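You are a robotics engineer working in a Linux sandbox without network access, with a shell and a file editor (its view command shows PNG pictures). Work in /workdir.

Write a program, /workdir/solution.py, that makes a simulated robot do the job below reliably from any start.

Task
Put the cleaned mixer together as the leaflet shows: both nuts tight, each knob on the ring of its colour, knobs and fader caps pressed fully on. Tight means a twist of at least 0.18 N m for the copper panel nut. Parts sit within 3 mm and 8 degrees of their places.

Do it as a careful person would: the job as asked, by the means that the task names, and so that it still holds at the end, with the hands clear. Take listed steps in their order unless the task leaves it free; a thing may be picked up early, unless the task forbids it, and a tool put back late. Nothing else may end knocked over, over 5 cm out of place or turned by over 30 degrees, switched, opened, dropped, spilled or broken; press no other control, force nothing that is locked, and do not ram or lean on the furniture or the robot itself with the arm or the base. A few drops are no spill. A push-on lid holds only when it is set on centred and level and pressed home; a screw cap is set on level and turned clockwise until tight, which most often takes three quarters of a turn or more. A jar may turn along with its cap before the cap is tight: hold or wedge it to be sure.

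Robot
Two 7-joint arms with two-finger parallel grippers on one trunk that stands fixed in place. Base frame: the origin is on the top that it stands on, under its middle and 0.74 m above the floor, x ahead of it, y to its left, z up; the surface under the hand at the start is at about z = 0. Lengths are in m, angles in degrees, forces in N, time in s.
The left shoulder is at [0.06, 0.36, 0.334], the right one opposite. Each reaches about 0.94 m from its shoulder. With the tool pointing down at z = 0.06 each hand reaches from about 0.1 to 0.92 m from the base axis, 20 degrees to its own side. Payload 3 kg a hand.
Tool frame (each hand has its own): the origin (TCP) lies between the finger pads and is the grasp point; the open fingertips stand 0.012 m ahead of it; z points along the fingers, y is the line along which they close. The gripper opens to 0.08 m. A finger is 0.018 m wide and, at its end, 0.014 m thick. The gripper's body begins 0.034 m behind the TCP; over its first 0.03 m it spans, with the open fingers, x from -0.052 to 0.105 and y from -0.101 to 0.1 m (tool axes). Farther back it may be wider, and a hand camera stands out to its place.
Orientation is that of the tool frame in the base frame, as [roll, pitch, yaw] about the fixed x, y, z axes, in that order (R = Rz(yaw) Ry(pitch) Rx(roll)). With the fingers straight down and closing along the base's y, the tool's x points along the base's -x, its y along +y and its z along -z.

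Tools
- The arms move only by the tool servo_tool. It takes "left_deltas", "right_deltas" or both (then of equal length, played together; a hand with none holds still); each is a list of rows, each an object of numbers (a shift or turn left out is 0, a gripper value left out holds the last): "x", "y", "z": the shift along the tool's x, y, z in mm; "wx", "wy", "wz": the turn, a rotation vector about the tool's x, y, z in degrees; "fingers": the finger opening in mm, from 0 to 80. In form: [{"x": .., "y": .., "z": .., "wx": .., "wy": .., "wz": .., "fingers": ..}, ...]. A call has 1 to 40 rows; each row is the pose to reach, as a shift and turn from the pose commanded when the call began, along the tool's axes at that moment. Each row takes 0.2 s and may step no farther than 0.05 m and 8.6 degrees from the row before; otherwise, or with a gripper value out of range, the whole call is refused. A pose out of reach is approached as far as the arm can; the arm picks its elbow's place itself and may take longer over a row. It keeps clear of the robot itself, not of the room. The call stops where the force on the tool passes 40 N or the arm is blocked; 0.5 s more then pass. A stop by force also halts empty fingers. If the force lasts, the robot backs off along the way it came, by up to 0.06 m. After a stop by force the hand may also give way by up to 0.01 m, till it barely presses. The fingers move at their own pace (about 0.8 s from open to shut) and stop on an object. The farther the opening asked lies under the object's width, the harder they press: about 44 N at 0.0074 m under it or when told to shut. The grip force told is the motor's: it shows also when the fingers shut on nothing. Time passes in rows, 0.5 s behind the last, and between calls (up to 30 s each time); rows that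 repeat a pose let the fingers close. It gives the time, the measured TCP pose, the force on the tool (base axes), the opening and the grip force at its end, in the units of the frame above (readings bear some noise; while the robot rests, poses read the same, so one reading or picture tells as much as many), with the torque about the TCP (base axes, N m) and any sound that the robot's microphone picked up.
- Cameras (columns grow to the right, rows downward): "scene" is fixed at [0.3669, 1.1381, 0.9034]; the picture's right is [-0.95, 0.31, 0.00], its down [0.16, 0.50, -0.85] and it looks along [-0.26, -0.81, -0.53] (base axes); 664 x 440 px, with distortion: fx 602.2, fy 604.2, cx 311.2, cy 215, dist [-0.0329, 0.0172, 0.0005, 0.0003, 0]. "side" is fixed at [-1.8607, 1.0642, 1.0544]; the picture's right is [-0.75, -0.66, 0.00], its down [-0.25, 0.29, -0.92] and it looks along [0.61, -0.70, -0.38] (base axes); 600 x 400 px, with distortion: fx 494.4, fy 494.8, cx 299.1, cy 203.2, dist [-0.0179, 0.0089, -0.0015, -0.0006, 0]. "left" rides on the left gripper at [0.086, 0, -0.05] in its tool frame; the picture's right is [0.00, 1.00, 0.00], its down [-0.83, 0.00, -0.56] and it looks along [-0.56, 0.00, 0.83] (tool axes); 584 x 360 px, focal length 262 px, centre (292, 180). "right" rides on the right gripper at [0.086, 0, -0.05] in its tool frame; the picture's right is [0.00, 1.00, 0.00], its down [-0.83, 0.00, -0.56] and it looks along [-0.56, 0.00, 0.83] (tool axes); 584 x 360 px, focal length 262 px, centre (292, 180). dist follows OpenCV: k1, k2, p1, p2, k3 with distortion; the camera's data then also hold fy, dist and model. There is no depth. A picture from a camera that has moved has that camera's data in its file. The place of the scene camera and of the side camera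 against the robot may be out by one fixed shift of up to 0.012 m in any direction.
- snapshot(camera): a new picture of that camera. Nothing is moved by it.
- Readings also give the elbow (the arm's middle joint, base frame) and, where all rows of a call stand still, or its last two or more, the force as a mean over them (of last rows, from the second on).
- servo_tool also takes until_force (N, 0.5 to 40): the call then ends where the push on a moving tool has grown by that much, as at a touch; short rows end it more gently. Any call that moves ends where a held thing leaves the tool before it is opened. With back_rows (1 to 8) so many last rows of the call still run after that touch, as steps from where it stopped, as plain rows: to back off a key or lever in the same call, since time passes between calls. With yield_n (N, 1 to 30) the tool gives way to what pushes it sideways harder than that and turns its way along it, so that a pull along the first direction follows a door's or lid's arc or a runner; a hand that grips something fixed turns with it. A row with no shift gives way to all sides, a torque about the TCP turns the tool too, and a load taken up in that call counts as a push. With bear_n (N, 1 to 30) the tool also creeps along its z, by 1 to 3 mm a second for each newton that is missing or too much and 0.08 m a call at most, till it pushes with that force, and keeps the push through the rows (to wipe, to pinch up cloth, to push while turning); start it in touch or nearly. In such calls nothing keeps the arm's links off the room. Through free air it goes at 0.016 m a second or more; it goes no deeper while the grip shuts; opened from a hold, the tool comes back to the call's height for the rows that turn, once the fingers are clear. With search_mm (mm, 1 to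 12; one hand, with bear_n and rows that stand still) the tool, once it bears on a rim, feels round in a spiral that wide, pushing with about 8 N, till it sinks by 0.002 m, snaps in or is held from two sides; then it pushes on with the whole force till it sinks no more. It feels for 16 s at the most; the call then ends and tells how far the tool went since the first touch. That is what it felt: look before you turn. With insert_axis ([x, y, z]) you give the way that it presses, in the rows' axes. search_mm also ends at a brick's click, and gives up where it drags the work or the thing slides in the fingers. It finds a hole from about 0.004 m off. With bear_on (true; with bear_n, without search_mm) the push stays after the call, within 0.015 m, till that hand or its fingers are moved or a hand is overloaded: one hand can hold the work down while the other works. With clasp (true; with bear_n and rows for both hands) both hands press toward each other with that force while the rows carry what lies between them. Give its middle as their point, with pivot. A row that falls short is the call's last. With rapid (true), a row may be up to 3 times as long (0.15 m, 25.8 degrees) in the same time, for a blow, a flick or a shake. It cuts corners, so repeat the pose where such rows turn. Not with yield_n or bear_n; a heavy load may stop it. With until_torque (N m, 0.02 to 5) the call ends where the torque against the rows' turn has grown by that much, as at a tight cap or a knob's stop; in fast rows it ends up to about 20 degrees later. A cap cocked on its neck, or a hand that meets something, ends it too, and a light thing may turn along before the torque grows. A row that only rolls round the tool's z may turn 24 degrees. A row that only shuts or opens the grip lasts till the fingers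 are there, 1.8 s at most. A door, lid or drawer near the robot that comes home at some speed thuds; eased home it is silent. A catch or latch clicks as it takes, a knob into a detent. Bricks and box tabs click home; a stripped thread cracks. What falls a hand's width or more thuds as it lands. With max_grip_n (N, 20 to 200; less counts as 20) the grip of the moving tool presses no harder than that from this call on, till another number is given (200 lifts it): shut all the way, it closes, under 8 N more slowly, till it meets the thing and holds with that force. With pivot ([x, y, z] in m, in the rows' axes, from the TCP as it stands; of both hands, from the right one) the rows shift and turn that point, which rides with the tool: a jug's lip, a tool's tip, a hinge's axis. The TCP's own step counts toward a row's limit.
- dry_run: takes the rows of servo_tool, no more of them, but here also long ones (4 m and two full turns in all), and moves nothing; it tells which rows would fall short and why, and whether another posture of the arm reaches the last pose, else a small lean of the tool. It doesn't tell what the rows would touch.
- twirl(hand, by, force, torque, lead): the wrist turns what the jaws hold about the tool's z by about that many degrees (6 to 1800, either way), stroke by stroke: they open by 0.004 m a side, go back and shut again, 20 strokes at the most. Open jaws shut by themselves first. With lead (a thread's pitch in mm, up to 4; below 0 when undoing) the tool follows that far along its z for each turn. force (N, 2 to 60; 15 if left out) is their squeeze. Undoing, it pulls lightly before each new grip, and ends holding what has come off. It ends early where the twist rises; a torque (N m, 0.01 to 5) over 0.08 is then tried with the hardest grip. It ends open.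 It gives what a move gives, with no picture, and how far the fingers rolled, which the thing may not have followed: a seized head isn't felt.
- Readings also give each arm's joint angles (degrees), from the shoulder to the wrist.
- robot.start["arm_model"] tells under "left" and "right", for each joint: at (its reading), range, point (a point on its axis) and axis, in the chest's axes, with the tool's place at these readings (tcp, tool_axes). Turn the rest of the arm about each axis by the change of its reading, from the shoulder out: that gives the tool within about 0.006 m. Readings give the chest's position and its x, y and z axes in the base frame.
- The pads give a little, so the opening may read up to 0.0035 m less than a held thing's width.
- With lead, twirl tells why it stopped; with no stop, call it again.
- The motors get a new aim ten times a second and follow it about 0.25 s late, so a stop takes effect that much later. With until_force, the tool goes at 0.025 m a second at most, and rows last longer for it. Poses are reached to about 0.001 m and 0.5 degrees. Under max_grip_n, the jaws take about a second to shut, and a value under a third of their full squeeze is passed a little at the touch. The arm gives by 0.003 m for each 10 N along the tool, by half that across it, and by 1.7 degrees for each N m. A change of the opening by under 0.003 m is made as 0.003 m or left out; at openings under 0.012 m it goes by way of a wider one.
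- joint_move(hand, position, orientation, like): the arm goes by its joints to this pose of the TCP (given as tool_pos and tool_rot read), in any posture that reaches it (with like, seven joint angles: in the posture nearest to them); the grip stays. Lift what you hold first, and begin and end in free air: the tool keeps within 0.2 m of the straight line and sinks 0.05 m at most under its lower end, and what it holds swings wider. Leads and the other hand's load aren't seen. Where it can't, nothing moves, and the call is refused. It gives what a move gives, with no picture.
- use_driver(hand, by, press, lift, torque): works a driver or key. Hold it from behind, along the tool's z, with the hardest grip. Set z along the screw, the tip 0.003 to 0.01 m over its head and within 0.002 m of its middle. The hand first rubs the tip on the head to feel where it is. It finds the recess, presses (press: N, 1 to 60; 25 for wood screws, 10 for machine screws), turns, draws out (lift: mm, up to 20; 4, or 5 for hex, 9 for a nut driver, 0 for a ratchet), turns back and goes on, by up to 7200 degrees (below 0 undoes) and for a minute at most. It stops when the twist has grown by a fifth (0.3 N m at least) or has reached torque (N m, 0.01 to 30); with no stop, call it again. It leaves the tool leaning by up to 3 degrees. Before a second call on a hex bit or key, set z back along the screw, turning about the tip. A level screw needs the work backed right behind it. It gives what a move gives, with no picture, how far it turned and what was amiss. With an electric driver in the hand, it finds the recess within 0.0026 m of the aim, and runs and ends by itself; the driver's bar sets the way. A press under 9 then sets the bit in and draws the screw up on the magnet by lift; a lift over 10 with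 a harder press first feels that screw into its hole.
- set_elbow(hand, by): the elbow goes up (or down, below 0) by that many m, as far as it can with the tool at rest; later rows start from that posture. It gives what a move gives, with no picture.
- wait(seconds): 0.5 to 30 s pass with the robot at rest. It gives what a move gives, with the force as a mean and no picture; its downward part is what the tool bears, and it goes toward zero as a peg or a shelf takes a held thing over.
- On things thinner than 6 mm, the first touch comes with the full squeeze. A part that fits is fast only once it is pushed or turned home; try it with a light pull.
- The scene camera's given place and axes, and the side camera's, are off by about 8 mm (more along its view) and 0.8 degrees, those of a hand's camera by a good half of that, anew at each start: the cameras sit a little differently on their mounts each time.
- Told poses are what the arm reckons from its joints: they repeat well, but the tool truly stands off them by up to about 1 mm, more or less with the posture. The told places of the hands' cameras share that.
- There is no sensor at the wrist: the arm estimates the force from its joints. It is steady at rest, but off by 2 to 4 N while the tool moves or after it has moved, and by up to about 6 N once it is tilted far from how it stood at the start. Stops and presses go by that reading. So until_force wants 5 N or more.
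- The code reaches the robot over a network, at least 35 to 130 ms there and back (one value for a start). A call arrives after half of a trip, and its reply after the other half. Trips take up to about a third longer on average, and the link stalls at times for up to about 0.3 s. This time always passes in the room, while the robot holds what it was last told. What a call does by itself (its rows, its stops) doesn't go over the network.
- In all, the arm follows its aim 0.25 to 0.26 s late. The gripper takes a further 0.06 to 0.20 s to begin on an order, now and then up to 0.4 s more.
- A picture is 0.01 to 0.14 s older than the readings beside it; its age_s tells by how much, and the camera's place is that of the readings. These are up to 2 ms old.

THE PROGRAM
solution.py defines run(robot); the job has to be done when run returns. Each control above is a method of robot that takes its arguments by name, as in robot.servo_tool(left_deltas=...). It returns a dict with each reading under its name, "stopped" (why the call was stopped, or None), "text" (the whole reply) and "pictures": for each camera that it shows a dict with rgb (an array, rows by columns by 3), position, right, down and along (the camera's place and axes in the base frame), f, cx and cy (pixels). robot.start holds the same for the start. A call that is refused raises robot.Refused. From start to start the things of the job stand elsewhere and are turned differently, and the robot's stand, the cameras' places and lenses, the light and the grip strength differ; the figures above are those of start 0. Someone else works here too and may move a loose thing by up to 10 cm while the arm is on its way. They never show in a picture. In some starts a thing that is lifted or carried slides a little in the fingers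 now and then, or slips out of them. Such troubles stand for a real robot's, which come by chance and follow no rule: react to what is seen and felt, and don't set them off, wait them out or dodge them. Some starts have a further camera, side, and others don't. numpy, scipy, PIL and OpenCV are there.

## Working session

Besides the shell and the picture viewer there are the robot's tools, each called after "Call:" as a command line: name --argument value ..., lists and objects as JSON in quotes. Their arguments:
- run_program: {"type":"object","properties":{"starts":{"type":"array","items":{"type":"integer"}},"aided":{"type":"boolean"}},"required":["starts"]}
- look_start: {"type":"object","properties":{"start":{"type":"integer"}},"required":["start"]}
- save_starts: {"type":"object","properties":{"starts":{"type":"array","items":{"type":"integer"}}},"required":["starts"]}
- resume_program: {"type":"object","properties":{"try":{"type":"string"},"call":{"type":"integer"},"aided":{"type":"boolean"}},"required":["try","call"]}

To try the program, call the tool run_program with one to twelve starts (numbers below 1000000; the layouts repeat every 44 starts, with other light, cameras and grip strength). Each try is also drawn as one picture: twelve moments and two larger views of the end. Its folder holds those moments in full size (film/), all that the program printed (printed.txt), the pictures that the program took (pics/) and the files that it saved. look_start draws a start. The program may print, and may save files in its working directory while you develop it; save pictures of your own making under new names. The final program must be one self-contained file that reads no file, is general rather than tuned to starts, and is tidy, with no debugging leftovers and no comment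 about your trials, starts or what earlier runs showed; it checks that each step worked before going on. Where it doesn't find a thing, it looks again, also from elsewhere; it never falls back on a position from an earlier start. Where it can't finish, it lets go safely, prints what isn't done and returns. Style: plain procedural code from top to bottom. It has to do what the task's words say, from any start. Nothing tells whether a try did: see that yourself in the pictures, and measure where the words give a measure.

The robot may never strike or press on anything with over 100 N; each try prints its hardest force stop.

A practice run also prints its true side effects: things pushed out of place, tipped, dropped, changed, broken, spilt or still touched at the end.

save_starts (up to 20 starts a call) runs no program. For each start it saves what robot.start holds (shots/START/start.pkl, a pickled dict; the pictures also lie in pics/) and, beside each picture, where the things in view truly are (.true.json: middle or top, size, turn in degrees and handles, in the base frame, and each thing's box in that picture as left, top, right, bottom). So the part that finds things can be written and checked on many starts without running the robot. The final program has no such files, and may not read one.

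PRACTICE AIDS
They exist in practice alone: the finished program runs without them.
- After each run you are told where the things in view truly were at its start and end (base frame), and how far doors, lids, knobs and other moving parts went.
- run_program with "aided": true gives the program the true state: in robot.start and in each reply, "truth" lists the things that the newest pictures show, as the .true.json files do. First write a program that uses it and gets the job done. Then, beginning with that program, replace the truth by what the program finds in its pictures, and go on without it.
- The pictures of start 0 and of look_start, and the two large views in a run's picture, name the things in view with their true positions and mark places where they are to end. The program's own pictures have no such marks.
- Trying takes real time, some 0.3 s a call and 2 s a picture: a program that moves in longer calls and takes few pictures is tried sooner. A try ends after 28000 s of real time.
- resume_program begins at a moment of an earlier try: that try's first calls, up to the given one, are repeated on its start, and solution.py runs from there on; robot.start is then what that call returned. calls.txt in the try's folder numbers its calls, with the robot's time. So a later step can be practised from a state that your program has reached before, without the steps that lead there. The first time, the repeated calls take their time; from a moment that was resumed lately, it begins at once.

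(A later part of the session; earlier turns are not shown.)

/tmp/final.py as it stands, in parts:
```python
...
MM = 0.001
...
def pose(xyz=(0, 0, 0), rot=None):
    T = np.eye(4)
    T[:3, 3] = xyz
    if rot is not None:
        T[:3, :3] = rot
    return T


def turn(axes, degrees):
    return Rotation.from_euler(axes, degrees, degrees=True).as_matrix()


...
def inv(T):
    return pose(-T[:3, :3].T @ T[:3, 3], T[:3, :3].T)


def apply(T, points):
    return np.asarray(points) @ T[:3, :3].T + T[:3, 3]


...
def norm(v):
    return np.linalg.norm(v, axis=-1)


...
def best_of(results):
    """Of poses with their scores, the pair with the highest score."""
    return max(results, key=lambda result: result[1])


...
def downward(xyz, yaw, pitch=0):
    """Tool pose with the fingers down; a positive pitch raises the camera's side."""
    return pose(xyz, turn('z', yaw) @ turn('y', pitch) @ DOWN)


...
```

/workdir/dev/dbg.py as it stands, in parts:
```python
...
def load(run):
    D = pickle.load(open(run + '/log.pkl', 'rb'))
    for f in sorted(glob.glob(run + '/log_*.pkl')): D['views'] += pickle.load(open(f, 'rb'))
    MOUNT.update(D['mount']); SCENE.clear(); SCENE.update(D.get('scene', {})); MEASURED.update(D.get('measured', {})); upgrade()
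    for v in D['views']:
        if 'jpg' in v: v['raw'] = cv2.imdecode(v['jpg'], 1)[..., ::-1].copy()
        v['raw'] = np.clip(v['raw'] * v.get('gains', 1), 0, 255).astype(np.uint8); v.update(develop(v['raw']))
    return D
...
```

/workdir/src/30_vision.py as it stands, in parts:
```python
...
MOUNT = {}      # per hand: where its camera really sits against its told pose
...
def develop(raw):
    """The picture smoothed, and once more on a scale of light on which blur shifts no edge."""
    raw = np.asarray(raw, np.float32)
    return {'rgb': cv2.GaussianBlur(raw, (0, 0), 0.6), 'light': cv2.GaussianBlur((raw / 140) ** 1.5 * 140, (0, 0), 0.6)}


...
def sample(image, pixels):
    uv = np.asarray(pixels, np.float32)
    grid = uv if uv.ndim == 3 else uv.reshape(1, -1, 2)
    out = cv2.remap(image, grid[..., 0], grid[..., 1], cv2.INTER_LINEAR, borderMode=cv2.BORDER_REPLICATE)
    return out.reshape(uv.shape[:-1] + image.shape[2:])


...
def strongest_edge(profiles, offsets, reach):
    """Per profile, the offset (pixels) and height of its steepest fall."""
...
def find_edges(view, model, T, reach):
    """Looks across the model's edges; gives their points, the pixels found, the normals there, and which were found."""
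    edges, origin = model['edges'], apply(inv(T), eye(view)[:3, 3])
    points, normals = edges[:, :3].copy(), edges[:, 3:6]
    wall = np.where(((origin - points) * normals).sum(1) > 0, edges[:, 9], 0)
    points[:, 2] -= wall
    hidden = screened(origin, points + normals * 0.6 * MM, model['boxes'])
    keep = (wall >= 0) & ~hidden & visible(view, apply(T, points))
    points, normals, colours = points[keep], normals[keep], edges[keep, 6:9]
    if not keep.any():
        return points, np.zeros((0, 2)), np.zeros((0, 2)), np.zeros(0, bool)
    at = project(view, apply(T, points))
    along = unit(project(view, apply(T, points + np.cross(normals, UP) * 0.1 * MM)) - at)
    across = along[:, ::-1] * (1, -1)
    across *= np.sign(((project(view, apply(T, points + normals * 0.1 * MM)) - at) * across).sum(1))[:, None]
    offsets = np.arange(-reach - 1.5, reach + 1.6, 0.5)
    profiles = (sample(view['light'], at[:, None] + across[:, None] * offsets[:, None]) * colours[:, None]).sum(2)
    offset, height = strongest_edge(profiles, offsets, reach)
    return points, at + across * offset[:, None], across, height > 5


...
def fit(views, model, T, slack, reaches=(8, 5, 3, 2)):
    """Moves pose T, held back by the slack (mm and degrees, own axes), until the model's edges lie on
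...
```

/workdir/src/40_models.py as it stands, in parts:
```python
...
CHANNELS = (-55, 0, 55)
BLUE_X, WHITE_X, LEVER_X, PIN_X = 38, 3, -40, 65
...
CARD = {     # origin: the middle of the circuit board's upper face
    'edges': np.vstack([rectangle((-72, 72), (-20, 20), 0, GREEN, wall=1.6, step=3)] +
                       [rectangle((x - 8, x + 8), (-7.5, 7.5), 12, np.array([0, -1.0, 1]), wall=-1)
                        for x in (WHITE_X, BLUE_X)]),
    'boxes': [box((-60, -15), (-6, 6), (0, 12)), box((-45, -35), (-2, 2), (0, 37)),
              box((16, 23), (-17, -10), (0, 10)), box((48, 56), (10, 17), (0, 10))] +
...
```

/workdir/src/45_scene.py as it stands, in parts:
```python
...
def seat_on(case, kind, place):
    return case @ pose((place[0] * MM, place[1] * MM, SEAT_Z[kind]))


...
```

```bash
cd /workdir && cat src/40_models.py && grep -n "find_edges\|strongest_edge\|share" src/*.py | grep -v "^src/85\|^src/30"
```

```text
# ------------------------------------------------------------------ the large parts
# Their frames: x towards the mixer's rear, z up. Dimensions in mm.

CHANNELS = (-55, 0, 55)
BLUE_X, WHITE_X, LEVER_X, PIN_X = 38, 3, -40, 65
STUDS = ((66, -91), (66, 91))
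BOARD_Z = 12 * MM
PANEL_Z = 26.5 * MM                         # its upper face where it lies at first
RAIL_Z, RIM_Z = 18 * MM, 40 * MM            # above the case's foot
PCB, PLATE = 1.6 * MM, 2 * MM               # thicknesses


def ramp(value, low, high):
    return np.clip((value - low) / (high - low), 0, 1)


def tint(rgb, weights):
    return rgb @ weights / (rgb.sum(-1) + 30)


def panel_channels(rgb):
    grey = rgb.mean(-1).astype(np.float32)
    return np.dstack([ramp(tint(rgb, BLUE), 0.15, 0.3), ramp(grey / (cv2.blur(grey, (9, 9)) + 5), 0.85, 0.6)])


def panel_pattern(x, y):
    y = np.abs(np.abs(y) - np.where(np.abs(y) > 27, 55, 0))
    r = np.hypot(x - BLUE_X, y)
    return np.dstack([1.0 * ((r > 5) & (r < 12)) - 0.5 * ((r > 15) & (r < 20)),
                      1.0 * ((np.abs(x - LEVER_X) < 20) & (y < 2.5) | (np.hypot(x - WHITE_X, y) < 4))])


def case_channels(rgb):
    grey = rgb.mean(-1).astype(np.float32)
    return np.dstack([ramp(grey / (cv2.blur(grey, (21, 21)) + 5), 1.1, 1.6) * ramp(tint(rgb, BLUE), -0.1, -0.05),
                      ramp(tint(rgb, BLUE), -0.08, -0.03) * ramp(grey, 130, 90) * ramp(tint(rgb, BLUE), 0.25, 0.15)])


def case_pattern(x, y):
    x, y = np.abs(x), np.abs(y)
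    return np.dstack([1.0 * ((np.abs(x - PIN_X) < 6) & (y < 78)) - 0.3 * ((x < 50) & (y < 90)),
                      0.1 * ((x < 50) & (y < 90))])


def card_channels(rgb):
    blue, green = tint(rgb, np.array([0, -1, 1])), tint(rgb, GREEN)
    return np.dstack([ramp(green, -0.025, 0.005) * ramp(blue, 0.09, 0.05) * ramp(np.maximum(green, -blue), 0, 0.02),
                      ramp(blue, 0.0, 0.04) * ramp(green, 0.03, 0.08)])


def card_pattern(x, y):
    inside, near = (np.abs(x) < 71) & (np.abs(y) < 19), (np.abs(x) < 84) & (np.abs(y) < 31)
    fader = (np.abs(x + 37) < 26) & (np.abs(y) < 10)
    pots = (np.abs(np.abs(x - 20) - 17.5) < 10) & (np.abs(y) < 10)
    return np.dstack([1.0 * (inside & ~fader & ~pots) - 0.6 * (near & ~inside),
                      1.0 * pots - 0.5 * fader - 0.6 * (near & ~inside)])


PANEL = {    # origin: the middle of its upper face
    'edges': np.vstack([circle(BLUE_X, y, 0, 12.5, BLUE, 24) for y in CHANNELS] +
                       [circle(WHITE_X, y, 0, 4.8, -LIGHT, 10) for y in CHANNELS] +
                       [rectangle((-60.7, -19.3), (y - 2.75, y + 2.75), 0, -LIGHT, step=6) for y in CHANNELS] +
                       [circle(x, y, 0, 3.5, -LIGHT, 8) for x, y in STUDS]),
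    'boxes': [box((-46, 26), (y - 6, y + 6), (19, 30)) for y in (-92.5, 92.5)] +
             [box((x - 5, x + 5), (y - 5, y + 5), (0, 20)) for x in (-40, 20) for y in (-92.5, 92.5)],
    'channels': panel_channels, 'pattern': panel_pattern, 'radius': 0.095, 'size': (0.085, 0.105)}

CASE = {     # origin: midway between the upper faces of its rails
    'edges': np.vstack([rectangle((x - 7, x + 7), (-80, 80), 0, LIGHT, wall=-1) for x in (-PIN_X, PIN_X)]),
    'boxes': [box((-85, -82), (-105, 105), (-18, 22)), box((82, 85), (-105, 105), (-18, 22)),
              box((-85, 85), (-105, -102), (-18, 22)), box((-85, 85), (102, 105), (-18, 22)),
              box((56, 85), (-105, -83), (-18, 22)), box((56, 85), (83, 105), (-18, 22))] +
             [box((x - 4, x + 4), (y - 4, y + 4), (0, 9)) for x in (-PIN_X, PIN_X) for y in CHANNELS],
    'channels': case_channels, 'pattern': case_pattern, 'radius': 0.11, 'size': (0.085, 0.105)}

CARD = {     # origin: the middle of the circuit board's upper face
    'edges': np.vstack([rectangle((-72, 72), (-20, 20), 0, GREEN, wall=1.6, step=3)] +
                       [rectangle((x - 8, x + 8), (-7.5, 7.5), 12, np.array([0, -1.0, 1]), wall=-1)
                        for x in (WHITE_X, BLUE_X)]),
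    'boxes': [box((-60, -15), (-6, 6), (0, 12)), box((-45, -35), (-2, 2), (0, 37)),
              box((16, 23), (-17, -10), (0, 10)), box((48, 56), (10, 17), (0, 10))] +
             [box((x - 8, x + 8), (-7.5, 7.5), (0, 12)) for x in (WHITE_X, BLUE_X)] +
             [box((x - 4, x + 4), (-4, 4), (0, 37)) for x in (WHITE_X, BLUE_X)],
    'channels': card_channels, 'pattern': card_pattern, 'radius': 0.085, 'size': (0.09, 0.025)}

FREE = (20, 20, 10, 5, 5, 10)               # the slack of a loose thing


def panel_in(view, z):
    """The panel's pose, if the view shows it at about that level."""
    rough, score = match(view, PANEL, z)[0]
    T, share = best_of(fit([view], PANEL, rough @ pose((0, y * MM, 0)), FREE, (6, 4, 3, 2, 2)) for y in CHANNELS)
    return T if score > 0.4 and share > 0.6 else None


def card_near(view, rough):
    """A card's pose from a rough one, turned so that its pots are at +x; None if it isn't there."""
    tops = np.array([(x, y, 12) for x in (BLUE_X - 6, BLUE_X - 4, BLUE_X + 4, BLUE_X + 6) for y in (-6, -4, 4, 6)]) * MM
    T, share = fit([view], CARD, rough, FREE)
    blue = [tint(sample(view['rgb'], project(view, apply(T, tops * (side, 1, 1)))), BLUE).mean() for side in (1, -1)]
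    if blue[1] > blue[0]:
        T, share = fit([view], CARD, T @ pose(rot=turn('z', 180)), FREE)
    return T if share > 0.8 and visible(view, apply(T, CARD['edges'][:, :3])).mean() > 0.5 else None


def leaflet_in(views, case):
    """The middle of the leaflet's foot, from where its pale paper meets the table behind the case."""
    local = np.array([(x, y, 0) for x in (-9, -5, 5, 9) for y in range(-250, 251, 5)]) * MM
    inside = (local[:, 0] > 0) & (np.abs(local[:, 1]) < 0.21)
    options = [pose((*apply(case, (x, y, 0))[:2], 0), turn('z', yaw_of(case) + yaw))
               for x in np.arange(0.1, 0.16, 0.004) for y in np.arange(-0.16, 0.161, 0.008) for yaw in (-2, 0, 2)]
    points, paper = np.array([apply(T, local) for T in options]), 0
    for view in views:
        rgb = sample(view['rgb'], project(view, points))
        pale = ramp(tint(rgb, BLUE), -0.14, -0.08) * ramp(rgb.mean(-1), 50, 70)
        paper += (2 * pale - 1) * visible(view, points.reshape(-1, 3)).reshape(pale.shape)
    return options[np.argmax(paper @ np.where(inside, 1, -1))]


def mount_from(views, panel):
    """How the camera sits on its hand, and the panel's pose, from several views of the panel; None if they disagree."""
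    poses = [panel_in(view, panel[2, 3]) for view in views]
    if any(T is None for T in poses):
        return None
    seen = [(view, find_edges(view, PANEL, T, 2)) for view, T in zip(views, poses)]

    def errors(p):
        mount, T = nudge(p[:6]), panel @ nudge(p[6:])
        return [misses(view, hits, T, view['told'] @ mount)[hits[3]] for view, hits in seen] + \
               [p[:3] / 0.01, p[3:6] / 0.004, p[9:11] / 0.002, [on_strips * (T[2, 3] - PANEL_Z) / 0.00003]]

    best, on_strips = np.zeros(12), False
    for loss in ('linear', 'linear', 'soft_l1'):
        best = least_squares(lambda p: np.concatenate(errors(p)), best, loss=loss, f_scale=0.3, x_scale=0.01).x
        on_strips = abs((panel @ nudge(best[6:]))[2, 3] - PANEL_Z) < 5 * MM and tilt_of(panel @ nudge(best[6:])) < 2.5
    note('calibration', views[0]['hand'], best[:3] / MM, np.degrees(best[3:6]), [round(np.median(np.abs(e)), 2) for e in errors(best)[:len(seen)]])
    if max(np.median(np.abs(e)) for e in errors(best)[:len(seen)]) > 0.7:
        return None
    return nudge(best[:6]), panel @ nudge(best[6:])
src/40_models.py:92:    T, share = best_of(fit([view], PANEL, rough @ pose((0, y * MM, 0)), FREE, (6, 4, 3, 2, 2)) for y in CHANNELS)
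src/40_models.py:93:    return T if score > 0.4 and share > 0.6 else None
src/40_models.py:99:    T, share = fit([view], CARD, rough, FREE)
src/40_models.py:102:        T, share = fit([view], CARD, T @ pose(rot=turn('z', 180)), FREE)
src/40_models.py:103:    return T if share > 0.8 and visible(view, apply(T, CARD['edges'][:, :3])).mean() > 0.5 else None
src/40_models.py:125:    seen = [(view, find_edges(view, PANEL, T, 2)) for view, T in zip(views, poses)]
src/45_scene.py:71:    """The case's pose from a rough one, with the share of its edges that agree."""
src/70_find.py:88:    T, share = case_near([view], raised(match(view, model, BOARD_Z + RAIL_Z + height)[0][0], -height))
src/70_find.py:89:    note('mixer found', show(T), round(share, 2))
src/70_find.py:90:    if share > 0.7:
src/70_find.py:101:        (A, B), shares = zip(*fits)
src/70_find.py:102:        note('measured', hand, show(A), show(B), np.round(shares, 2))
src/70_find.py:103:        if min(shares) > (0.5 if SCENE['fitted'] else 0.8) and gap(A, B)[0] < 4 * MM:
src/70_find.py:223:        T, share = fit([view], face, pose(part['pose'][:3, 3]), (3, 3, 0.1, 0.1, 0.1, 0.1), (5, 3, 2))
src/70_find.py:224:        note('  face', angle, round(share, 2), (T - part['pose'])[:2, 3] / MM, 'tilt was %.0f' % tilt_of(part['pose']))
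src/70_find.py:225:        if share > best:
src/70_find.py:226:            part['pose'], sure, best = pose(T[:3, 3], turn('x', angle)), 1, share
src/70_find.py:239:        T, share = fit([view], PANEL, thing['pose'], FREE)
src/70_find.py:240:        T = T if share > 0.75 else None
src/90_small.py:19:    T, share = fit([view], MARK[part['kind']], expected, (0.3, 0.3, 3, 0.1, 0.1, 0.1))
src/90_small.py:22:    note('in hand', part['kind'], (T - expected)[:3, 3] / MM, round(share, 2), check(part['kind'], T))
src/90_small.py:23:    if share < 0.4 or not -2 * MM < sunk < 3.5 * MM:
src/90_small.py:37:    case, share = fit([view], mixer_model([held]), SCENE['case'], (8, 8, 2, 0.3, 0.3, 3), (12, 8, 5, 3, 2))
src/90_small.py:38:    note('mixer', show(case), round(share, 2))
src/90_small.py:39:    grasp['mixer lost'] = share < 0.6
src/90_small.py:91:    note('  on?', kind, place, [(round(share, 2), round(gap(T, seat)[0] / MM, 1)) for T, share in fits])
src/90_small.py:92:    return any(share > 0.5 and gap(T, seat)[0] < 3 * MM for T, share in fits)
src/90_small.py:98:    case, share = fit(views, mixer_model(), SCENE['case'], (8, 8, 1, 0.3, 0.3, 3))
src/90_small.py:99:    note('mixer', show(case), round(share, 2))
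src/90_small.py:100:    if share > 0.6:
```

```bash
cd /workdir && cat dev/dbg.py dev/build.sh dev/sum.sh dev/notes.sh; ls runs | tail -60 | tr '\n' ' '; ls runs/051_start106 2>/dev/null; df -h /workdir | tail -1; free -g; nproc
```

```text
import pickle, time, base64, zlib, traceback
np.set_printoptions(precision=2, suppress=True, linewidth=200)
LOG = []
OUT = []
DBG = {'calls': 0, 'truth': None}
class Proxy:
    def __init__(self, robot):
        self._r = robot; self.start = robot.start; self.Refused = robot.Refused
    def __getattr__(self, name):
        f = getattr(self._r, name)
        def g(**kw):
            DBG['calls'] += 1
            try:
                r = f(**kw)
            except self.Refused as e:
                note('  REFUSED', name, str(e)[:300]); raise
            if r.get('truth'): DBG['truth'] = r['truth']
            if name not in ('snapshot', 'servo_tool', 'dry_run'):
                NOW.update(r); h = kw.get('hand', 'left')
                note('  ' + name, {k: (np.round(v, 3).tolist() if k in ('position', 'orientation', 'like') else v) for k, v in kw.items() if k not in ('orientation', 'like')}, 'stopped:', r['stopped'], 'pos', np.array(r[h + '_tool_pos']) * 1000, 'F', r[h + '_ft_force'], 'M', r[h + '_moment'], 'w', r[h + '_gripper_width'], 'q', r[h + '_joint angles'], extra_text(r))
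            return r
        return g
def begin(robot):
    OUT[:] = [open('notes.txt', 'w')]
    DBG['truth'] = DBG['truth0'] = robot.start.get('truth')
    if robot.start.get('clock', 0) > 1 and STATE: restore(STATE)
    return Proxy(robot)
TAG = ['']
def note(*a):
    if OUT:
        print('[%6.1f #%d]' % (NOW.get('clock', 0), DBG['calls']), *a, file=OUT[0], flush=True)
    else:
        print(*a)
def extra_text(reply):
    return ' | '.join([l for l in reply['text'].split('\n') if l.split(':')[0] not in KNOWN and 'joints allow' not in l and 'stops so far' not in l and 'mean force' not in l and l != reply['stopped']])[:500]
def trace(rows, options, reply):
    if reply['stopped'] or set(options) - {'until_force', 'max_grip_n'} or DBG.get('verbose') or list(rows.values())[0][-1].get('wz', 0) > 30 and 'x' not in list(rows.values())[0][-1]:
        h = list(rows)[0]
        note('  servo', list(rows), len(rows[h]), options, 'stopped:', short(reply['stopped']), 'pos', np.array(reply[h + '_tool_pos']) * 1000, 'F', reply[h + '_ft_force'], 'M', reply[h + '_moment'], 'w', reply[h + '_gripper_width'], reply[h + '_gripper_force'])
    if extra_text(reply): note('   text:', extra_text(reply))
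KNOWN = {'head pan, tilt', 'clock', 'chest position', 'chest axes', 'truth'} | {h + k for h in ('left', 'right') for k in ('_tool_pos', '_tool_rot', '_ft_force', '_moment', '_gripper_width', '_gripper_force', '_joint angles', '_elbow')}
def record(view, pic):
    d = {k: v for k, v in view.items() if k not in ('rgb', 'light')}
    d.update(jpg=cv2.imencode('.jpg', np.asarray(pic['rgb'])[..., ::-1], [cv2.IMWRITE_JPEG_QUALITY, 97, cv2.IMWRITE_JPEG_SAMPLING_FACTOR, cv2.IMWRITE_JPEG_SAMPLING_FACTOR_444])[1], gains=GAINS[view['hand']].copy(), tag=TAG[0], clock=NOW.get('clock'), mount=MOUNT.get(view['hand']), truth=DBG['truth'], q=NOW[view['hand'] + '_joint angles'], call=DBG['calls'])
    view['id'] = d['id'] = len(LOG)
    LOG.append(d)
def dump(**extra):
    pickle.dump(dict(views=LOG[:40], mount=dict(MOUNT), scene=slim(), measured=MEASURED, **extra), open('log.pkl', 'wb'))
    for k in range(40, len(LOG), 40): pickle.dump(LOG[k:k + 40], open('log_%03d.pkl' % k, 'wb'))
def checkpoint(name):
    if any(abs(DBG['calls'] - c) < 1 for c in DBG.setdefault('cps', [])) and name in ('cards', 'panel'): return
    DBG['cps'].append(DBG['calls'])
    note('CHECKPOINT', name)
    pickle.dump(dict(gains=GAINS, mount=dict(MOUNT), scene=slim(), measured=MEASURED, calls=DBG['calls'], now={k: v for k, v in NOW.items() if k not in ('pictures', 'text')}, truth0=DBG['truth0']), open('cp_%s.pkl' % name, 'wb'))
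def restore(blob):
    d = pickle.loads(zlib.decompress(base64.b64decode(blob)))
    GAINS.update(d.get('gains', {})); MOUNT.update(d['mount']); SCENE.update(d['scene']); MEASURED.update(d.get('measured', {})); DBG['calls'] = d['calls']; DBG['truth0'] = d['truth0']
    for k, v in d['now'].items(): NOW.setdefault(k, v)
    upgrade()
def upgrade():
    SCENE.setdefault('ghosts', [])
    if 'board' not in SCENE and 'case' in SCENE:
        SCENE['board'] = SCENE['case']
        for h in HANDS:
            if (h, 'case') in MEASURED: MEASURED[h] = MEASURED[h, 'case']
        for c, y in zip([t for t in SCENE['fitted'] if t['kind'] == 'card'], (55, 0, -55)): c['place'] = (0, y)
        if gap(SCENE['panel']['pose'], SCENE['case'])[0] < 0.04: note_fitted(SCENE['panel'], (0, 0))
def show(T):
    return '(%.1f %.1f %.1f | yaw %.1f tilt %.1f)' % (*(T[:3, 3] * 1000), yaw_of(T), tilt_of(T))
def truth_near(name, xyz):
    ts = [t for t in DBG['truth'] or [] if name in t['name']]
    if not ts: return None
    t = min(ts, key=lambda t: norm(np.array(t['centre']) - xyz))
    return t['centre'], t['yaw'], t['tilt']
def load(run):
    D = pickle.load(open(run + '/log.pkl', 'rb'))
    for f in sorted(glob.glob(run + '/log_*.pkl')): D['views'] += pickle.load(open(f, 'rb'))
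    MOUNT.update(D['mount']); SCENE.clear(); SCENE.update(D.get('scene', {})); MEASURED.update(D.get('measured', {})); upgrade()
    for v in D['views']:
        if 'jpg' in v: v['raw'] = cv2.imdecode(v['jpg'], 1)[..., ::-1].copy()
        v['raw'] = np.clip(v['raw'] * v.get('gains', 1), 0, 255).astype(np.uint8); v.update(develop(v['raw']))
    return D
def short(s):
    return s and s.split('; the commanded')[0].replace('the force on the tool changed by as much as was asked', 'touch').replace('stopped in ', '')

def slim():
    return {k: [dict(t, views=[]) if isinstance(t, dict) and t.get('views') else t for t in v] if isinstance(v, list) else v for k, v in SCENE.items()}
def describe(T):
    ln, roll = lean_and_roll(T)
    return '(%.0f %.0f %.1f yaw %.0f pitch %.0f)' % (*(T[:3, 3] * 1000), roll, np.degrees(ln @ turn('z', roll)[:, 1]))
TRUE_NAME = {'nut': 'panel nut', 'blue': 'blue knob', 'white': 'white knob', 'cap': 'fader cap', 'card': 'card', 'panel': 'mixer panel'}
def check(kind, T):
    c = apply(T, {'card': (0, 0, 0.0175), 'panel': (0, 0, 0.0135)}.get(kind, (0, 0, 0)))
    t = truth_near(TRUE_NAME[kind], c)
    return '' if t is None else 'TRUE-est %s tilt %d/%d%s' % (np.round((np.array(t[0]) - c) * 1000, 1), t[2], tilt_of(T), ' dyaw %.0f' % wrap(t[1] + 90 - yaw_of(T), 180) if kind in ('card', 'panel', 'cap') else '')
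#!/bin/bash
# build.sh main.py [checkpoint.pkl] : development build
cd /workdir; cat src/*.py dev/dbg.py > solution.py
if [ -n "$2" ]; then python3 -c "
import sys,zlib,base64,pickle
b=open('$2','rb').read(); print('STATE =',repr(base64.b64encode(zlib.compress(b)).decode())); print('call',pickle.loads(b)['calls'],file=sys.stderr)" >> solution.py; else echo "STATE = None" >> solution.py; fi
cat "$1" >> solution.py; python3 -c "import ast;ast.parse(open('solution.py').read())"
python3 dev/lint.py solution.py | grep UNDEFINED | grep -v "^load "; true
#!/bin/bash
# sum.sh prefix : one line per run with the troubles
for r in /workdir/runs/$1_*; do n=$r/notes.txt; echo "$(basename $r) lost $(grep -c ' lost ' $n) slips $(grep -c 'travel stopped.*left the tool' $n) stops $(grep 'travel stopped\|parking stopped' $n | grep -vc 'left the tool') nograsp $(grep -c 'no grasp' $n) setdown $(grep -c 'set down' $n) dry $(grep -c 'dry run fails' $n) jm $(grep -c ' joint_move' $n) probes $(grep 'rests at' $n | grep -vc '\[0. 0.\]') tip $(grep -c fingertip $n) limit $(grep -c 'its limit' $n) leant $(grep -c 'leant\|blocked' $n) tight $(grep -o 'round [0-9]*' $n | cut -c7- | tr '\n' ,) $(grep -o 'END.*' $n)"; done
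#!/bin/bash
# notes.sh run [from-call] [to-call] [width]: condensed notes
python3 - "$@" <<'PY'
import sys,re
a=sys.argv; lo=int(a[2]) if len(a)>2 else 0; hi=int(a[3]) if len(a)>3 else 10**9; W=int(a[4]) if len(a)>4 else 170
n=0; c=0; last=None
for l in open('/workdir/runs/'+a[1]+'/notes.txt'):
    m=re.match(r'\[ *([\d.]+) #(\d+)\]',l)
    if m: c=int(m[2])
    if not lo<=c<=hi: continue
    if 'dry run fails' in l: n+=1; continue
    if n: print('   (%d dry runs failed)'%n); n=0
    l=re.sub(r"np.float64|servo |stopped: |\(\w+ hand\)|, 'insert_axis': \[.*?\]|'","",l.rstrip())
    l=re.sub(r' +',' ',l)
    body=l.split(']',1)[-1]
    if body!=last: print(l[:W])
    last=body
PY
036_start59 036_start60 036_start64 036_start65 037_start100 037_start103 037_start104 037_start108 037_start109 037_start89 037_start91 037_start92 037_start95 037_start97 037_start98 037_start99 038_start97 039_start97 040_start62 041_start102 041_start106 041_start111 041_start113 041_start66 041_start68 041_start70 041_start71 041_start72 041_start73 041_start88 041_start90 051_start106 051_start157 051_start159 051_start200 051_start231 051_start237 051_start267 051_start273 051_start283 051_start332 051_start353 051_start378 052_start283 053_start273 054_start66 055_start30 055_start31 055_start32 055_start33 055_start34 055_start35 055_start36 055_start37 055_start38 055_start39 055_start40 055_start41 056_start42 056_start43 calls.txt
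cp_cards.pkl
cp_final.pkl
cp_panel.pkl
cp_step0.pkl
cp_step1.pkl
cp_step10.pkl
cp_step2.pkl
cp_step3.pkl
cp_step4.pkl
cp_step5.pkl
cp_step6.pkl
cp_step7.pkl
cp_step8.pkl
cp_step9.pkl
cp_survey.pkl
film
film.png
log.pkl
log_040.pkl
log_080.pkl
notes.txt
pics
printed.txt
solution.py
/dev/vda        252G  5.6G   76G   7% /
               total        used        free      shared  buff/cache   available
Mem:               3           0           3           0           0           3
Swap:              0           0           0
2
```

```bash
cd /workdir && cat src/20_motion.py src/80_handle.py
```

```text
# ------------------------------------------------------------------ arms

DOWN = np.diag([-1.0, 1.0, -1.0])
NOW = {}        # newest readings
HEARD = []      # sounds so far


def tool(hand):
    return pose(NOW[hand + '_tool_pos'], turn('xyz', NOW[hand + '_tool_rot']))


def opening(hand):
    return NOW[hand + '_gripper_width']


def downward(xyz, yaw, pitch=0):
    """Tool pose with the fingers down; a positive pitch raises the camera's side."""
    return pose(xyz, turn('z', yaw) @ turn('y', pitch) @ DOWN)


def from_shoulder(hand, xyz):
    return np.array([xyz[0] - 0.06, xyz[1] - 0.36 * SIDE[hand]])


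def from_columns(points):
    """How far each point is from the nearer arm's column."""
    return np.min([norm(from_shoulder(hand, np.transpose(points)).T) for hand in HANDS], 0)


def bearing(hand, xyz):
    x, y = from_shoulder(hand, xyz)
    return np.degrees(np.arctan2(y, x))


def lean_and_roll(T):
    leaning = swing(-UP, T[:3, 2])
    return leaning, yaw_of(spin(-leaning) @ T[:3, :3] @ DOWN)


def wrist_at(hand, T):
    """About where the last joint stands with the tool at T."""
    return wrap(SIDE[hand] * (lean_and_roll(T)[1] - bearing(hand, T[:3, 3])) + 45) - 45


def path(hand, start, goals, step):
    """Poses from the start through the goals, rolling the way that the wrist's range allows."""
    poses = []
    for goal in goals:
        (lean0, roll0), (lean1, _) = lean_and_roll(start), lean_and_roll(goal)
        roll = SIDE[hand] * (wrist_at(hand, goal) - wrist_at(hand, start))
        roll += bearing(hand, goal[:3, 3]) - bearing(hand, start[:3, 3])
        shift = goal[:3, 3] - start[:3, 3]
        angle = np.hypot(roll, np.degrees(norm(lean1 - lean0)))
        count = int(np.ceil(max(norm(shift) / step, angle / min(7.5, 400 * step), 1) - 0.02))
        for s in np.arange(1, count + 1) / count:
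            rot = spin(lean0 + s * (lean1 - lean0)) @ turn('z', roll0 + s * roll) @ DOWN
            poses.append(pose(start[:3, 3] + s * shift, rot))
        start = goal
    return poses


def rows_for(hand, poses, **extra):
    rows, vector = [], np.zeros(3)
    for T in poses:
        d = six_of(inv(tool(hand)) @ T)
        vector = min((d[3:], d[3:] - 2 * np.pi * unit(d[3:])), key=lambda v: norm(v - vector))
        values = np.r_[d[:3] / MM, np.degrees(vector)].tolist()
        rows.append(dict(zip(('x', 'y', 'z', 'wx', 'wy', 'wz'), values), **extra))
    return rows


def servo(robot, rows, **options):
    reply = robot.servo_tool(**{hand + '_deltas': r for hand, r in rows.items()}, **options)
    NOW.update(reply)
    HEARD.extend(line for line in reply['text'].splitlines() if line.startswith('heard'))
    trace(rows, options, reply)
    return reply


def move(robot, goals, step=0.04, fingers=None, **options):
    """Takes each hand through its goals; returns why it stopped short, or None."""
    paths = {hand: path(hand, tool(hand), g if isinstance(g, list) else [g], step) for hand, g in goals.items()}
    length = max(len(p) for p in paths.values()) + 1
    paths = {hand: p + p[-1:] * (length - len(p)) for hand, p in paths.items()}
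    extra = {} if fingers is None else {'fingers': float(fingers / MM)}
    chunk = int(np.ceil(length / np.ceil(length / (22 if step > 0.01 else 40))))
    for first in range(0, length, chunk):
        parts = {hand: p[first:first + chunk] for hand, p in paths.items()}
        reply = servo(robot, {hand: rows_for(hand, p, **extra) for hand, p in parts.items()}, **options)
        if reply['stopped']:
            return reply['stopped']
        if 'out of reach' in reply['text'] and any(np.greater(gap(tool(hand), p[-1]), (2 * MM, 1.5)).any()
                                                   for hand, p in parts.items()):
            return 'out of reach'
    return None


def settle(robot, hand, T):
    """Moves to T, and makes up for what is left over."""
    stop = move(robot, {hand: T}, 0.02)
    if not stop and np.greater(gap(tool(hand), T), (0.35 * MM, 0.25)).any():
        stop = move(robot, {hand: T})
    return stop


def grip(robot, hand, width, **options):
    servo(robot, {hand: [{'fingers': float(width / MM)}] * 2}, **options)


def rise(robot, hand, height):
    return move(robot, {hand: raised(tool(hand), height)}, 0.02)


def lower(robot, hand, T, step, beyond=0.0):
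    """Lowers the tool to T, and beyond, till it touches something; gives how high above T it ended."""
    for _ in range(3):
        before = tool(hand)[2, 3]
        stop = move(robot, {hand: raised(T, -beyond)}, step, until_force=7)
        height = tool(hand)[2, 3] - T[2, 3]
        resting = height < 2.5 * MM or before - tool(hand)[2, 3] < 1.5 * MM
        if resting or not stop or 'its limit' in stop or 'blocked' in stop:
            break
    return height


def holding(hand):
    return opening(hand) > 4 * MM and NOW[hand + '_gripper_force'] > 8


# ------------------------------------------------------------------ taking hold and letting go

PITCHES = np.array([0, 15, -15, 25, -24, 34, -28, 41, 45, 48, 52])
PITCHED = np.array([downward((0, 0, 0), 0, pitch)[:3, :3] for pitch in PITCHES])
FLAT_PITCHES = (-29, -32, 48, 50, 52, 55, 58)
SYMMETRY = {'card': 360, 'panel': 360, 'nut': 5, 'blue': 5, 'white': 5, 'cap': 180}
STROKE = 90     # degrees that a nut is turned at a time


def tool_at_seat(hand, kind, held, seat):
    options = [seat @ pose(rot=turn('z', angle)) @ inv(held) for angle in range(0, 360, SYMMETRY[kind])]
    wanted = yaw_of(seat) + (STROKE / 2 if kind == 'nut' else 0)
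    return min(options, key=lambda T: abs(wrap(lean_and_roll(T)[1] - wanted)) + 0.1 * abs(wrist_at(hand, T) + 45))


def set_down_costs(kind, held):
    """For each pitch of the tool: how far from upright the held part would come to rest, as a cost."""
    turns = PITCHED @ held[:3, :3]
    leaning, quarters = lean(kind, turns), np.round(np.arccos(np.clip(turns[:, 2, 2], -1, 1)) / (np.pi / 2))
    return np.where(leaning < 25, 100 * quarters + 2 * leaning + 0.2 * np.abs(PITCHES), 1000)


def large_grasps(thing):
    """A card is held by its middle pot, or by that pot's shaft where there is little room; the panel by a handle."""
    if thing['kind'] == 'card':
        holds = [(abs(pitch) * 2 + yaw / 20, 14, 30, downward((WHITE_X * MM, 0, z * MM), yaw, pitch))
                 for yaw in (0, 180) for pitch, z in ((0, 15), (14, 16.75), (-14, 16.75))]
        holds += [(150 + abs(yaw) / 4, 5.5, 18, downward((WHITE_X * MM, 0, 27 * MM), yaw))
                  for yaw in range(-180, 180, 30)]
    else:
        holds = [(yaw / 4 - y / 10, 9, 30, downward((0, y * MM, 24 * MM), yaw))
                 for yaw in (0, 180) for y in (92.5, -92.5)]
    return [{'cost': cost, 'tool': thing['pose'] @ hold, 'held': inv(hold), 'width': width * MM, 'opening': span * MM,
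             'lift': 0.5 * MM, 'straight': True} for cost, width, span, hold in holds]


def highest_hold(kind, T, gripped):
    """How far the tool can be raised from T with the pads still on two opposite sides of the part."""
    held, lifts = inv(T) @ gripped, np.arange(26) * MM
    facing = SKIN[kind][:, 3:6] @ held[1, :3]
    sides = [apply(held, SKIN[kind][side * facing > 0.8, :3]) - lifts[:, None, None] * T[2, :3] for side in (-1, 1)]
    depths = [np.minimum(0.012 - p[..., 2], 0.009 - np.abs(p[..., 0])).max(1) for p in sides]
    return lifts[np.min(depths, 0) > 3.5 * MM].max(initial=-1)


def small_grasps(part):
    """Straight from above, the part can be put on at once; held in any other way, it is first stood up elsewhere.
    The last resort, close to an arm's column, is a very flat hand that takes it with the fingertips alone."""
    kind, P, grasps = part['kind'], part['pose'], []
    axis = P[:3, np.argmin(np.abs(P[2, :3])) if kind == 'cap' else 2]
    first = np.degrees(np.arctan2(axis[1], axis[0])) if abs(axis[2]) < 0.95 else 0
    for yaw in first + np.arange(0, 360, 15):
        across = turn('z', yaw)[:, 1]
        gripped = squared(kind, P, across)
        skew = gap(P, gripped)[1]
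        span, width = (np.ptp(SKIN[kind][:, :3] @ (across @ T[:3, :3])) for T in (P, gripped))
        for pitch, flat in [(p, False) for p in PITCHES if skew < 35] + [(p, True) for p in FLAT_PITCHES]:
            middle = downward(P[:3, 3], yaw, pitch) @ pose((0, 0, -7.5 * MM))
            later = set_down_costs(kind, inv(middle) @ gripped)[(PITCHES > -28) & (PITCHES < 52)].min()
            for shift, play in ((0, 11), (0, 6), (4, 9), (-4, 9), (8, 9), (-8, 9)):
                T = middle @ pose((shift * MM, 0, 0))
                straight = tilt_of(P) < 5 and skew < 5 and pitch == 0 and shift == 0
                detour = 100 + later + 0.3 * abs(pitch) + 1.5 * skew + 0.75 * shift ** 2
                cost = 4 * (11 - play) + (0.5 * width / MM if straight else detour)
                lift = P[2, 3] - 1.5 * MM - apply(T, FINGER)[:, 2].min()
                if flat:
                    cost, lift = cost + 250, highest_hold(kind, T, gripped)
                grasps.append({'cost': cost, 'tool': T, 'held': inv(T) @ gripped, 'width': width - MM,
                               'opening': span + play * MM, 'lift': lift, 'straight': straight})
    return grasps


def effort(hand, T):
    """The cost of taking that hand to T."""
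    return 50 * strain(hand, T) + 8 * is_parked(hand) + 0.08 * abs(wrist_at(hand, T) - wrist_at(hand, tool(hand))) + \
        0.1 * gap(tool(hand), T)[1] * (norm((tool(hand) - T)[:2, 3]) < 0.04)


def first_feasible(robot, options, thing, seat=None):
    """The cheapest option that has room and that the arm can follow. An option may be lifted a little for room."""
    heights, failed = relief(2 * MM, [thing]), thing.setdefault('failed', [])
    ranked = [(option['cost'] + effort(hand, option['tool']), hand, option)
              for option in options if option['cost'] < 1000 for hand in option.get('hands', HANDS)]
    tries = 0
    for _, hand, option in sorted(ranked, key=lambda r: r[0]):
        points = hull(option['opening'])
        lift = max(0, 2 * MM - clearance(hand, option['tool'], points, heights))
        stops = [raised(option['tool'], lift)]
        alike = [T for h, T in failed if h == hand and np.less(gap(T, stops[0]), (0.015, 8)).all()]
        if lift > option['lift'] or any(strain(hand, stops[0]) > strain(hand, T) - 0.1 for T in alike):
            continue
        if seat is not None and option['straight']:
            stops.append(tool_at_seat(hand, thing['kind'], option['held'], seat))
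            if clearance(hand, stops[1], points, heights) < 0 and thing['kind'] in ('card', 'panel'):
                continue
        if max(strain(hand, T) for T in stops) >= 1:
            continue
        if can_follow(robot, hand, stops):
            return dict(option, hand=hand, tool=stops[0], held=inv(stops[0]) @ option['tool'] @ option['held'])
        failed.append((hand, stops[0]))
        tries += 1
        if tries > 80:
            break
    return None


def pick_up(robot, thing, seat):
    """Takes hold of the thing. Gives the grasp, or else why not: 'blocked', 'gone' or 'missed'."""
    looked, empty = None, False
    for _ in range(6):
        grasp = first_feasible(robot, (small_grasps if thing['kind'] in SKIN else large_grasps)(thing), thing, seat)
        if grasp is None:
            note('no grasp for', thing['kind'], show(thing['pose']))
            return 'blocked'
        hand, T = grasp['hand'], grasp['tool']
        note('grasp', thing['kind'], hand, describe(T), 'straight' if grasp['straight'] else 'move', 'cost %d' % grasp['cost'], 'open %.0f' % (grasp['opening'] / MM))
        if looked != hand or norm((tool(hand) - T)[:2, 3]) > 0.03 or gap(tool(hand), T)[1] > 32:
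            if travel(robot, hand, raised(T, 0.06), fingers=0.06):
                thing['failed'].append((hand, T))
            elif inspect(robot, hand, thing):
                looked = hand
            else:
                return 'gone'
            continue
        move(robot, {hand: raised(T, tool(hand)[2, 3] - T[2, 3])}, 0.02, grasp['opening'])
        if lower(robot, hand, T, 0.005) < 3 * MM and norm((tool(hand) - T)[:2, 3]) < 3 * MM:
            actual = inv(tool(hand)) @ T @ grasp['held']
            actual[1, 3] = grasp['held'][1, 3]
            grip(robot, hand, 0)
            note('gripped %.1f for %.1f' % (opening(hand) / MM, grasp['width'] / MM), NOW[hand + '_gripper_force'], 'off', (tool(hand) - T)[:3, 3] / MM)
            if abs(opening(hand) - grasp['width']) < 2.5 * MM:
                return dict(grasp, held=actual)
            if not grasp['straight'] and grasp['width'] - 8 * MM < opening(hand) < grasp['opening'] - 3 * MM:
                return dict(grasp, held=actual, width=opening(hand))
            empty = not holding(hand)
            grip(robot, hand, grasp['opening'])
        else:
            thing['failed'].append((hand, T))
        rise(robot, hand, 0.06)
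        if empty:
            return 'gone'
        looked = None
    return 'missed'


def carry(robot, grasp, thing, goal):
    """Takes the held thing to above the tool's goal; tells whether it got there."""
    for _ in range(2):
        stop = travel(robot, grasp['hand'], goal, thing, grasp['held'])
        if not stop or not still_held(robot, grasp):
            break
    return not stop and still_held(robot, grasp)


def still_held(robot, grasp):
    if abs(opening(grasp['hand']) - grasp['width']) > 2.5 * MM:
        NOW.update(robot.wait(seconds=0.5))
    return holding(grasp['hand'])


def let_go(robot, grasp, play=9 * MM):
    hand = grasp['hand']
    grip(robot, hand, opening(hand) + play, max_grip_n=200)
    rise(robot, hand, 0.045)


def free_places(part, room, radius):
    """Places on the board near the part, with that much room round them and that far from the arms' columns."""
    free = cv2.distanceTransform(np.uint8(relief(without=[part]) < BOARD_Z + 3 * MM), cv2.DIST_L2, 3) * MM
    places = apply(SCENE['board'], lattice((-165, 45), (-360, 360), (0, 0), 30))
    lacking = np.maximum(room - ground(free, places), 0) + np.maximum(radius - from_columns(places), 0)
    costs = 100 * norm(places - part['pose'][:3, 3]) + 1500 * lacking
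    return [(costs[k], places[k]) for k in np.argsort(costs)[:8]]


def ways_down(grasp, part):
    """The options for putting a held small part down; one that has to be turned further gets more room."""
    hand, held, kind, options = grasp['hand'], grasp['held'], part['kind'], []
    for pitch, cost in zip(PITCHES, set_down_costs(kind, held)):
        if cost >= 1000:
            continue
        room, radius = (0.13, 0.33) if cost > 90 or abs(pitch) > 30 else (0.06, 0.3)
        for (place_cost, place), yaw in product(free_places(part, room, radius), range(-180, 180, 30)):
            T = downward((0, 0, 0), yaw, pitch)
            offset = np.r_[(T @ held)[:2, 3], apply(T @ held, BODY[kind][0])[:, 2].min()]
            options.append({'cost': cost + 0.3 * place_cost, 'tool': pose(np.r_[place[:2], BOARD_Z] - offset) @ T,
                            'held': held, 'opening': opening(hand) + 0.014, 'lift': 5 * MM, 'hands': [hand]})
    return options


def set_down(robot, grasp, part):
    """Puts a small part down where there is room, as near to upright as the hand can turn it."""
    hand = grasp['hand']
    rise(robot, hand, 0.04)
    options = ways_down(grasp, part)
    part['failed'] = []
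    for _ in range(3):
        option = holding(hand) and first_feasible(robot, options, part)
        if option:
            note('set down', part['kind'], describe(option['tool']), 'cost %d' % option['cost'])
            if carry(robot, grasp, part, raised(option['tool'], 0.03)):
                lower(robot, hand, option['tool'], 0.003, 0.5 * MM)
                break
            part['failed'].append((hand, option['tool']))
    else:
        put_under(robot, grasp, part)
    part.update(pose=squared(part['kind'], tool(hand) @ grasp['held'], UP), views=[], failed=[], sure=1, handled=True)
    arrived = holding(hand)
    let_go(robot, grasp, 0.014)
    return arrived


def put_under(robot, grasp, thing):
    """Lowers a held thing straight down till it rests on something."""
    hand = grasp['hand']
    if holding(hand):
        T = tool(hand)
        lower(robot, hand, raised(T, -apply(T, hull(opening(hand), thing['kind'], grasp['held']))[:, 2].min()), 0.003)
```

```bash
cd /workdir && python3 - <<'E'
import re
s=open('src/30_vision.py').read()
old="""    profiles = (sample(view['light'], at[:, None] + across[:, None] * offsets[:, None]) * colours[:, None]).sum(2)
    offset, height = strongest_edge(profiles, offsets, reach)
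    return points, at + across * offset[:, None], across, height > 5
"""
new="""    strips = sample(view['light'], at[:, None] + across[:, None] * offsets[:, None])
    offset, height = strongest_edge((strips * colours[:, None]).sum(2), offsets, reach)
    needed = np.clip(0.45 * np.sqrt(strips.max((1, 2))), model.get('faintest', 5), 5)
    return points, at + across * offset[:, None], across, height > needed
"""
assert old in s
open('src/30_vision.py','w').write(s.replace(old,new))
s=open('src/40_models.py').read()
old="""    'channels': card_channels, 'pattern': card_pattern, 'radius': 0.085, 'size': (0.09, 0.025)}"""
new="""    'faintest': 1.5,    # in shade its edges show little contrast
    'channels': card_channels, 'pattern': card_pattern, 'radius': 0.085, 'size': (0.09, 0.025)}"""
assert old in s
open('src/40_models.py','w').write(s.replace(old,new))
E
grep -n "def mixer_model" -A22 src/45_scene.py; grep -n "in hand \[\|seated? card\|measured\|grasp card" runs/051_start106/notes.txt | head -30 | cut -c1-200
cat > /tmp/c.py <<'E'
exec(open('/workdir/dev/lib.py').read())
import re,sys
def views(run):
    D=pickle.load(open(run+'/log.pkl','rb')); V=D['views']
    for f in sorted(glob.glob(run+'/log_*.pkl')): V+=pickle.load(open(f,'rb'))
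    MOUNT.update(D['mount']); return D,{v['call']:v for v in V}
def dev(v):
    raw=cv2.imdecode(v['jpg'],1)[...,::-1]; return dict(v,**develop(raw*v.get('gains',1)))
for run in sorted(glob.glob('runs/051_*')+glob.glob('runs/041_*')):
    D,V=views(run); N=open(run+'/notes.txt').read()
    out={5:[[],[],[]],1.5:[[],[],[]]}
    calls=[int(c) for c in re.findall(r'#(\d+)\] in hand \[',N)]
    cp=int(re.search(r'#(\d+)\] CHECKPOINT cards',N)[1]); diffs=[]
    for c in calls:
        if c>cp or c not in V: continue
        v=dev(V[c]); Ts={}
        for th in out:
            CARD['faintest']=th
            T,s=best_of(fit([v],CARD,v['tool']@inv(downward((WHITE_X*MM,0,z*MM),yaw,p)),(3,3,3,5,5,3)) for yaw in (0,180) for p,z in ((0,15),(14,16.75),(-14,16.75)))
            out[th][0].append(s); Ts[th]=T
            # a card that is truly elsewhere
            out[th][1].append(max(fit([v],CARD,T@pose((x*MM,y*MM,0),turn('z',a)),(.1,.1,3,5,5,.1))[1] for x,y,a in ((0,10,0),(0,-10,0),(0,0,15),(0,0,-15))))
        diffs.append(norm(apply(Ts[5],CARD['edges'][:,:3])-apply(Ts[1.5],CARD['edges'][:,:3])).max()*1000)
    m=re.search(r'#(\d+)\] measured (\w+)',N); c=int(m[1])
    for k in sorted(k for k in V if k<=c)[-2:]:
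        v=dev(V[k])
        for th in out:
            CARD['faintest']=th
            out[th][2]+= [fit([v],CARD,seat_on(D['measured'][m[2]],'card',(0,y)),(10,10,5,5,5,5))[1] for y in CHANNELS]
    print(run[5:],len(diffs),*['| th %s hold min %.2f med %.2f wrong max %.2f empty max %.2f'%(th,min(o[0]),np.median(o[0]),max(o[1]),max(o[2])) for th,o in out.items()],'diff max %.1f'%max(diffs),flush=True)
E
python3 /tmp/c.py
```

```text
57:def mixer_model(in_the_way=()):
58-    """The outline of the case with all that is fitted so far."""
59-    edges, boxes = [CASE['edges']], CASE['boxes'] + list(in_the_way)
60-    for thing in SCENE['fitted']:
61-        kind, offset = thing['kind'], seat_on(np.eye(4), thing['kind'], thing['place'])[:3, 3]
62-        if kind in MODEL:
63-            edges.append(MODEL[kind]['edges'] + np.r_[offset, np.zeros(7)])
64-            boxes += [b + offset for b in (CARD_BODY if kind == 'card' else PANEL_BODY)]
65-        else:
66-            boxes.append(offset + np.outer((-0.5, 0.5), SIZE[kind]))
67-    return {'edges': np.vstack(edges), 'boxes': boxes}
68-
69-
70-def case_near(views, rough):
71-    """The case's pose from a rough one, with the share of its edges that agree."""
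72-    if abs(yaw_of(rough)) > 90:
73-        rough = rough @ pose(rot=turn('z', 180))
74-    model, shifts = mixer_model(), (0, -10, 10, -20, 20, -30, 30) + ((-55, 55) if is_fitted('panel', (0, 0)) else ())
75-    return best_of(fit(views, model, rough @ pose((0, y * MM, 0)), (20, 20, 1, 0.1, 0.1, 10)) for y in shifts)
76-
77-
78-def corners(low_high):
79-    return np.array([(x, y, z) for x in low_high[:, 0] for y in low_high[:, 1] for z in low_high[:, 2]])
7:[  36.6 #21] measured left (364.7 -50.2 30.1 | yaw 0.1 tilt 0.1) (364.6 -49.9 30.4 | yaw 0.1 tilt 0.1) [1. 1.]
11:[  75.0 #39] measured right (364.8 -49.8 30.2 | yaw -0.1 tilt 0.1) (364.9 -50.1 30.1 | yaw -0.1 tilt 0.1) [1.   0.98]
17:[  75.0 #40] grasp card right (373 -220 30.7 yaw 0 pitch 0) straight cost 0 open 30
19:[  86.2 #43] grasp card right (373 -220 29.1 yaw -0 pitch 0) straight cost 0 open 30
21:[  94.0 #48] in hand [-0.1  -0.26  0.1  -1.07 -0.27  0.06] 0.97 
22:[  97.7 #51] in hand [ 0.2   0.34  0.38  0.52 -0.06  0.09] 0.95 
23:[ 100.8 #54] in hand [ 0.12 -0.17 -0.14  0.94  0.05 -0.03] 0.97 
24:[ 102.8 #57] in hand [-0.1  -0.19 -0.4   0.92  0.07 -0.02] 0.98 
27:[ 115.4 #65] seated? card (365.0 5.7 32.5 | yaw 0.0 tilt 0.2) seat (365.0 5.0 31.8 | yaw -0.1 tilt 0.1) 0.91 worst 1.1 
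29:[ 123.6 #69] grasp card left (300 -341 29.9 yaw -176 pitch 0) straight cost 0 open 30
31:[ 132.3 #73] grasp card left (300 -341 29.2 yaw -176 pitch 0) straight cost 0 open 30
33:[ 140.1 #78] in hand [ 0.42 -0.03 -0.81 -0.19  0.45  0.09] 0.98 
34:[ 147.6 #82] in hand [ 0.13 -0.03  0.97 -1.11 -0.52  0.08] 0.98 
35:[ 150.2 #85] in hand [-0.15 -0.23 -0.01  1.52  0.02 -0.11] 0.98 
36:[ 152.2 #88] in hand [-0.14  0.22 -0.19 -0.15 -0.01  0.08] 0.97 
39:[ 164.5 #96] seated? card (365.1 -50.3 32.3 | yaw 0.2 tilt 0.2) seat (364.6 -50.0 31.8 | yaw 0.1 tilt 0.1) 0.99 worst 0.9 
42:[ 175.9 #102] grasp card right (337 -420 29.1 yaw -10 pitch -1) straight cost 9 open 30
44:[ 179.4 #105] grasp card right (337 -421 29.2 yaw -11 pitch 0) straight cost 9 open 30
46:[ 187.2 #110] in hand [-0.63  0.36  0.16 -0.1   0.31 -0.15] 0.93 
47:[ 195.8 #114] in hand [ 0.32  0.7   2.16  1.32  1.73 -0.67] 0.56 
48:[ 199.2 #117] in hand [ 0.18 -0.37 -2.21 -0.83 -1.64  0.43] 0.64 
49:[ 201.6 #120] in hand [-0.05 -0.37 -0.52 -0.54 -0.71  0.23] 0.62 
52:[ 219.2 #129] seated? card (365.7 -104.7 32.4 | yaw -0.2 tilt 0.2) seat (364.8 -105.0 31.7 | yaw -0.1 tilt 0.1) 0.92 worst 1.4 
58:[ 231.2 #138] in hand [ 0.22  0.13 -1.39  0.74 -0.34 -0.14] 0.82 
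59:[ 235.2 #141] in hand [ 0.01  0.37 -0.76  0.24  0.03  0.13] 0.83 
60:[ 238.2 #144] in hand [-0.01 -0.24 -0.07  0.17  0.99 -0.24] 0.87 
70:[ 278.5 #168] in hand [ 0.43  1.42 -4.11  2.64  0.37  0.17] 1.0 
71:[ 283.1 #171] in hand [-0.19 -0.05 -0.2  -0.01  0.04 -0.01] 0.98 
72:[ 303.2 #181] measured left (365.2 -49.5 30.8 | yaw 0.3 tilt 0.1) (365.3 -49.5 31.2 | yaw 0.2 tilt 0.2) [0.93 0.94]
73:[ 305.0 #183] seated? card (365.0 5.5 32.3 | yaw 0.3 tilt 0.1) seat (365.0 5.5 32.7 | yaw 0.2 tilt 0.1) 0.99 worst 0.5 Traceback (most recent call last):
  File "/tmp/c.py", line 30, in <module>
    print(run[5:],len(diffs),*['| th %s hold min %.2f med %.2f wrong max %.2f empty max %.2f'%(th,min(o[0]),np.median(o[0]),max(o[1]),max(o[2])) for th,o in out.items()],'diff max %.1f'%max(diffs),flush=True)
                                                                                                  ~~~^^^^^^
ValueError: min() iterable argument is empty
```

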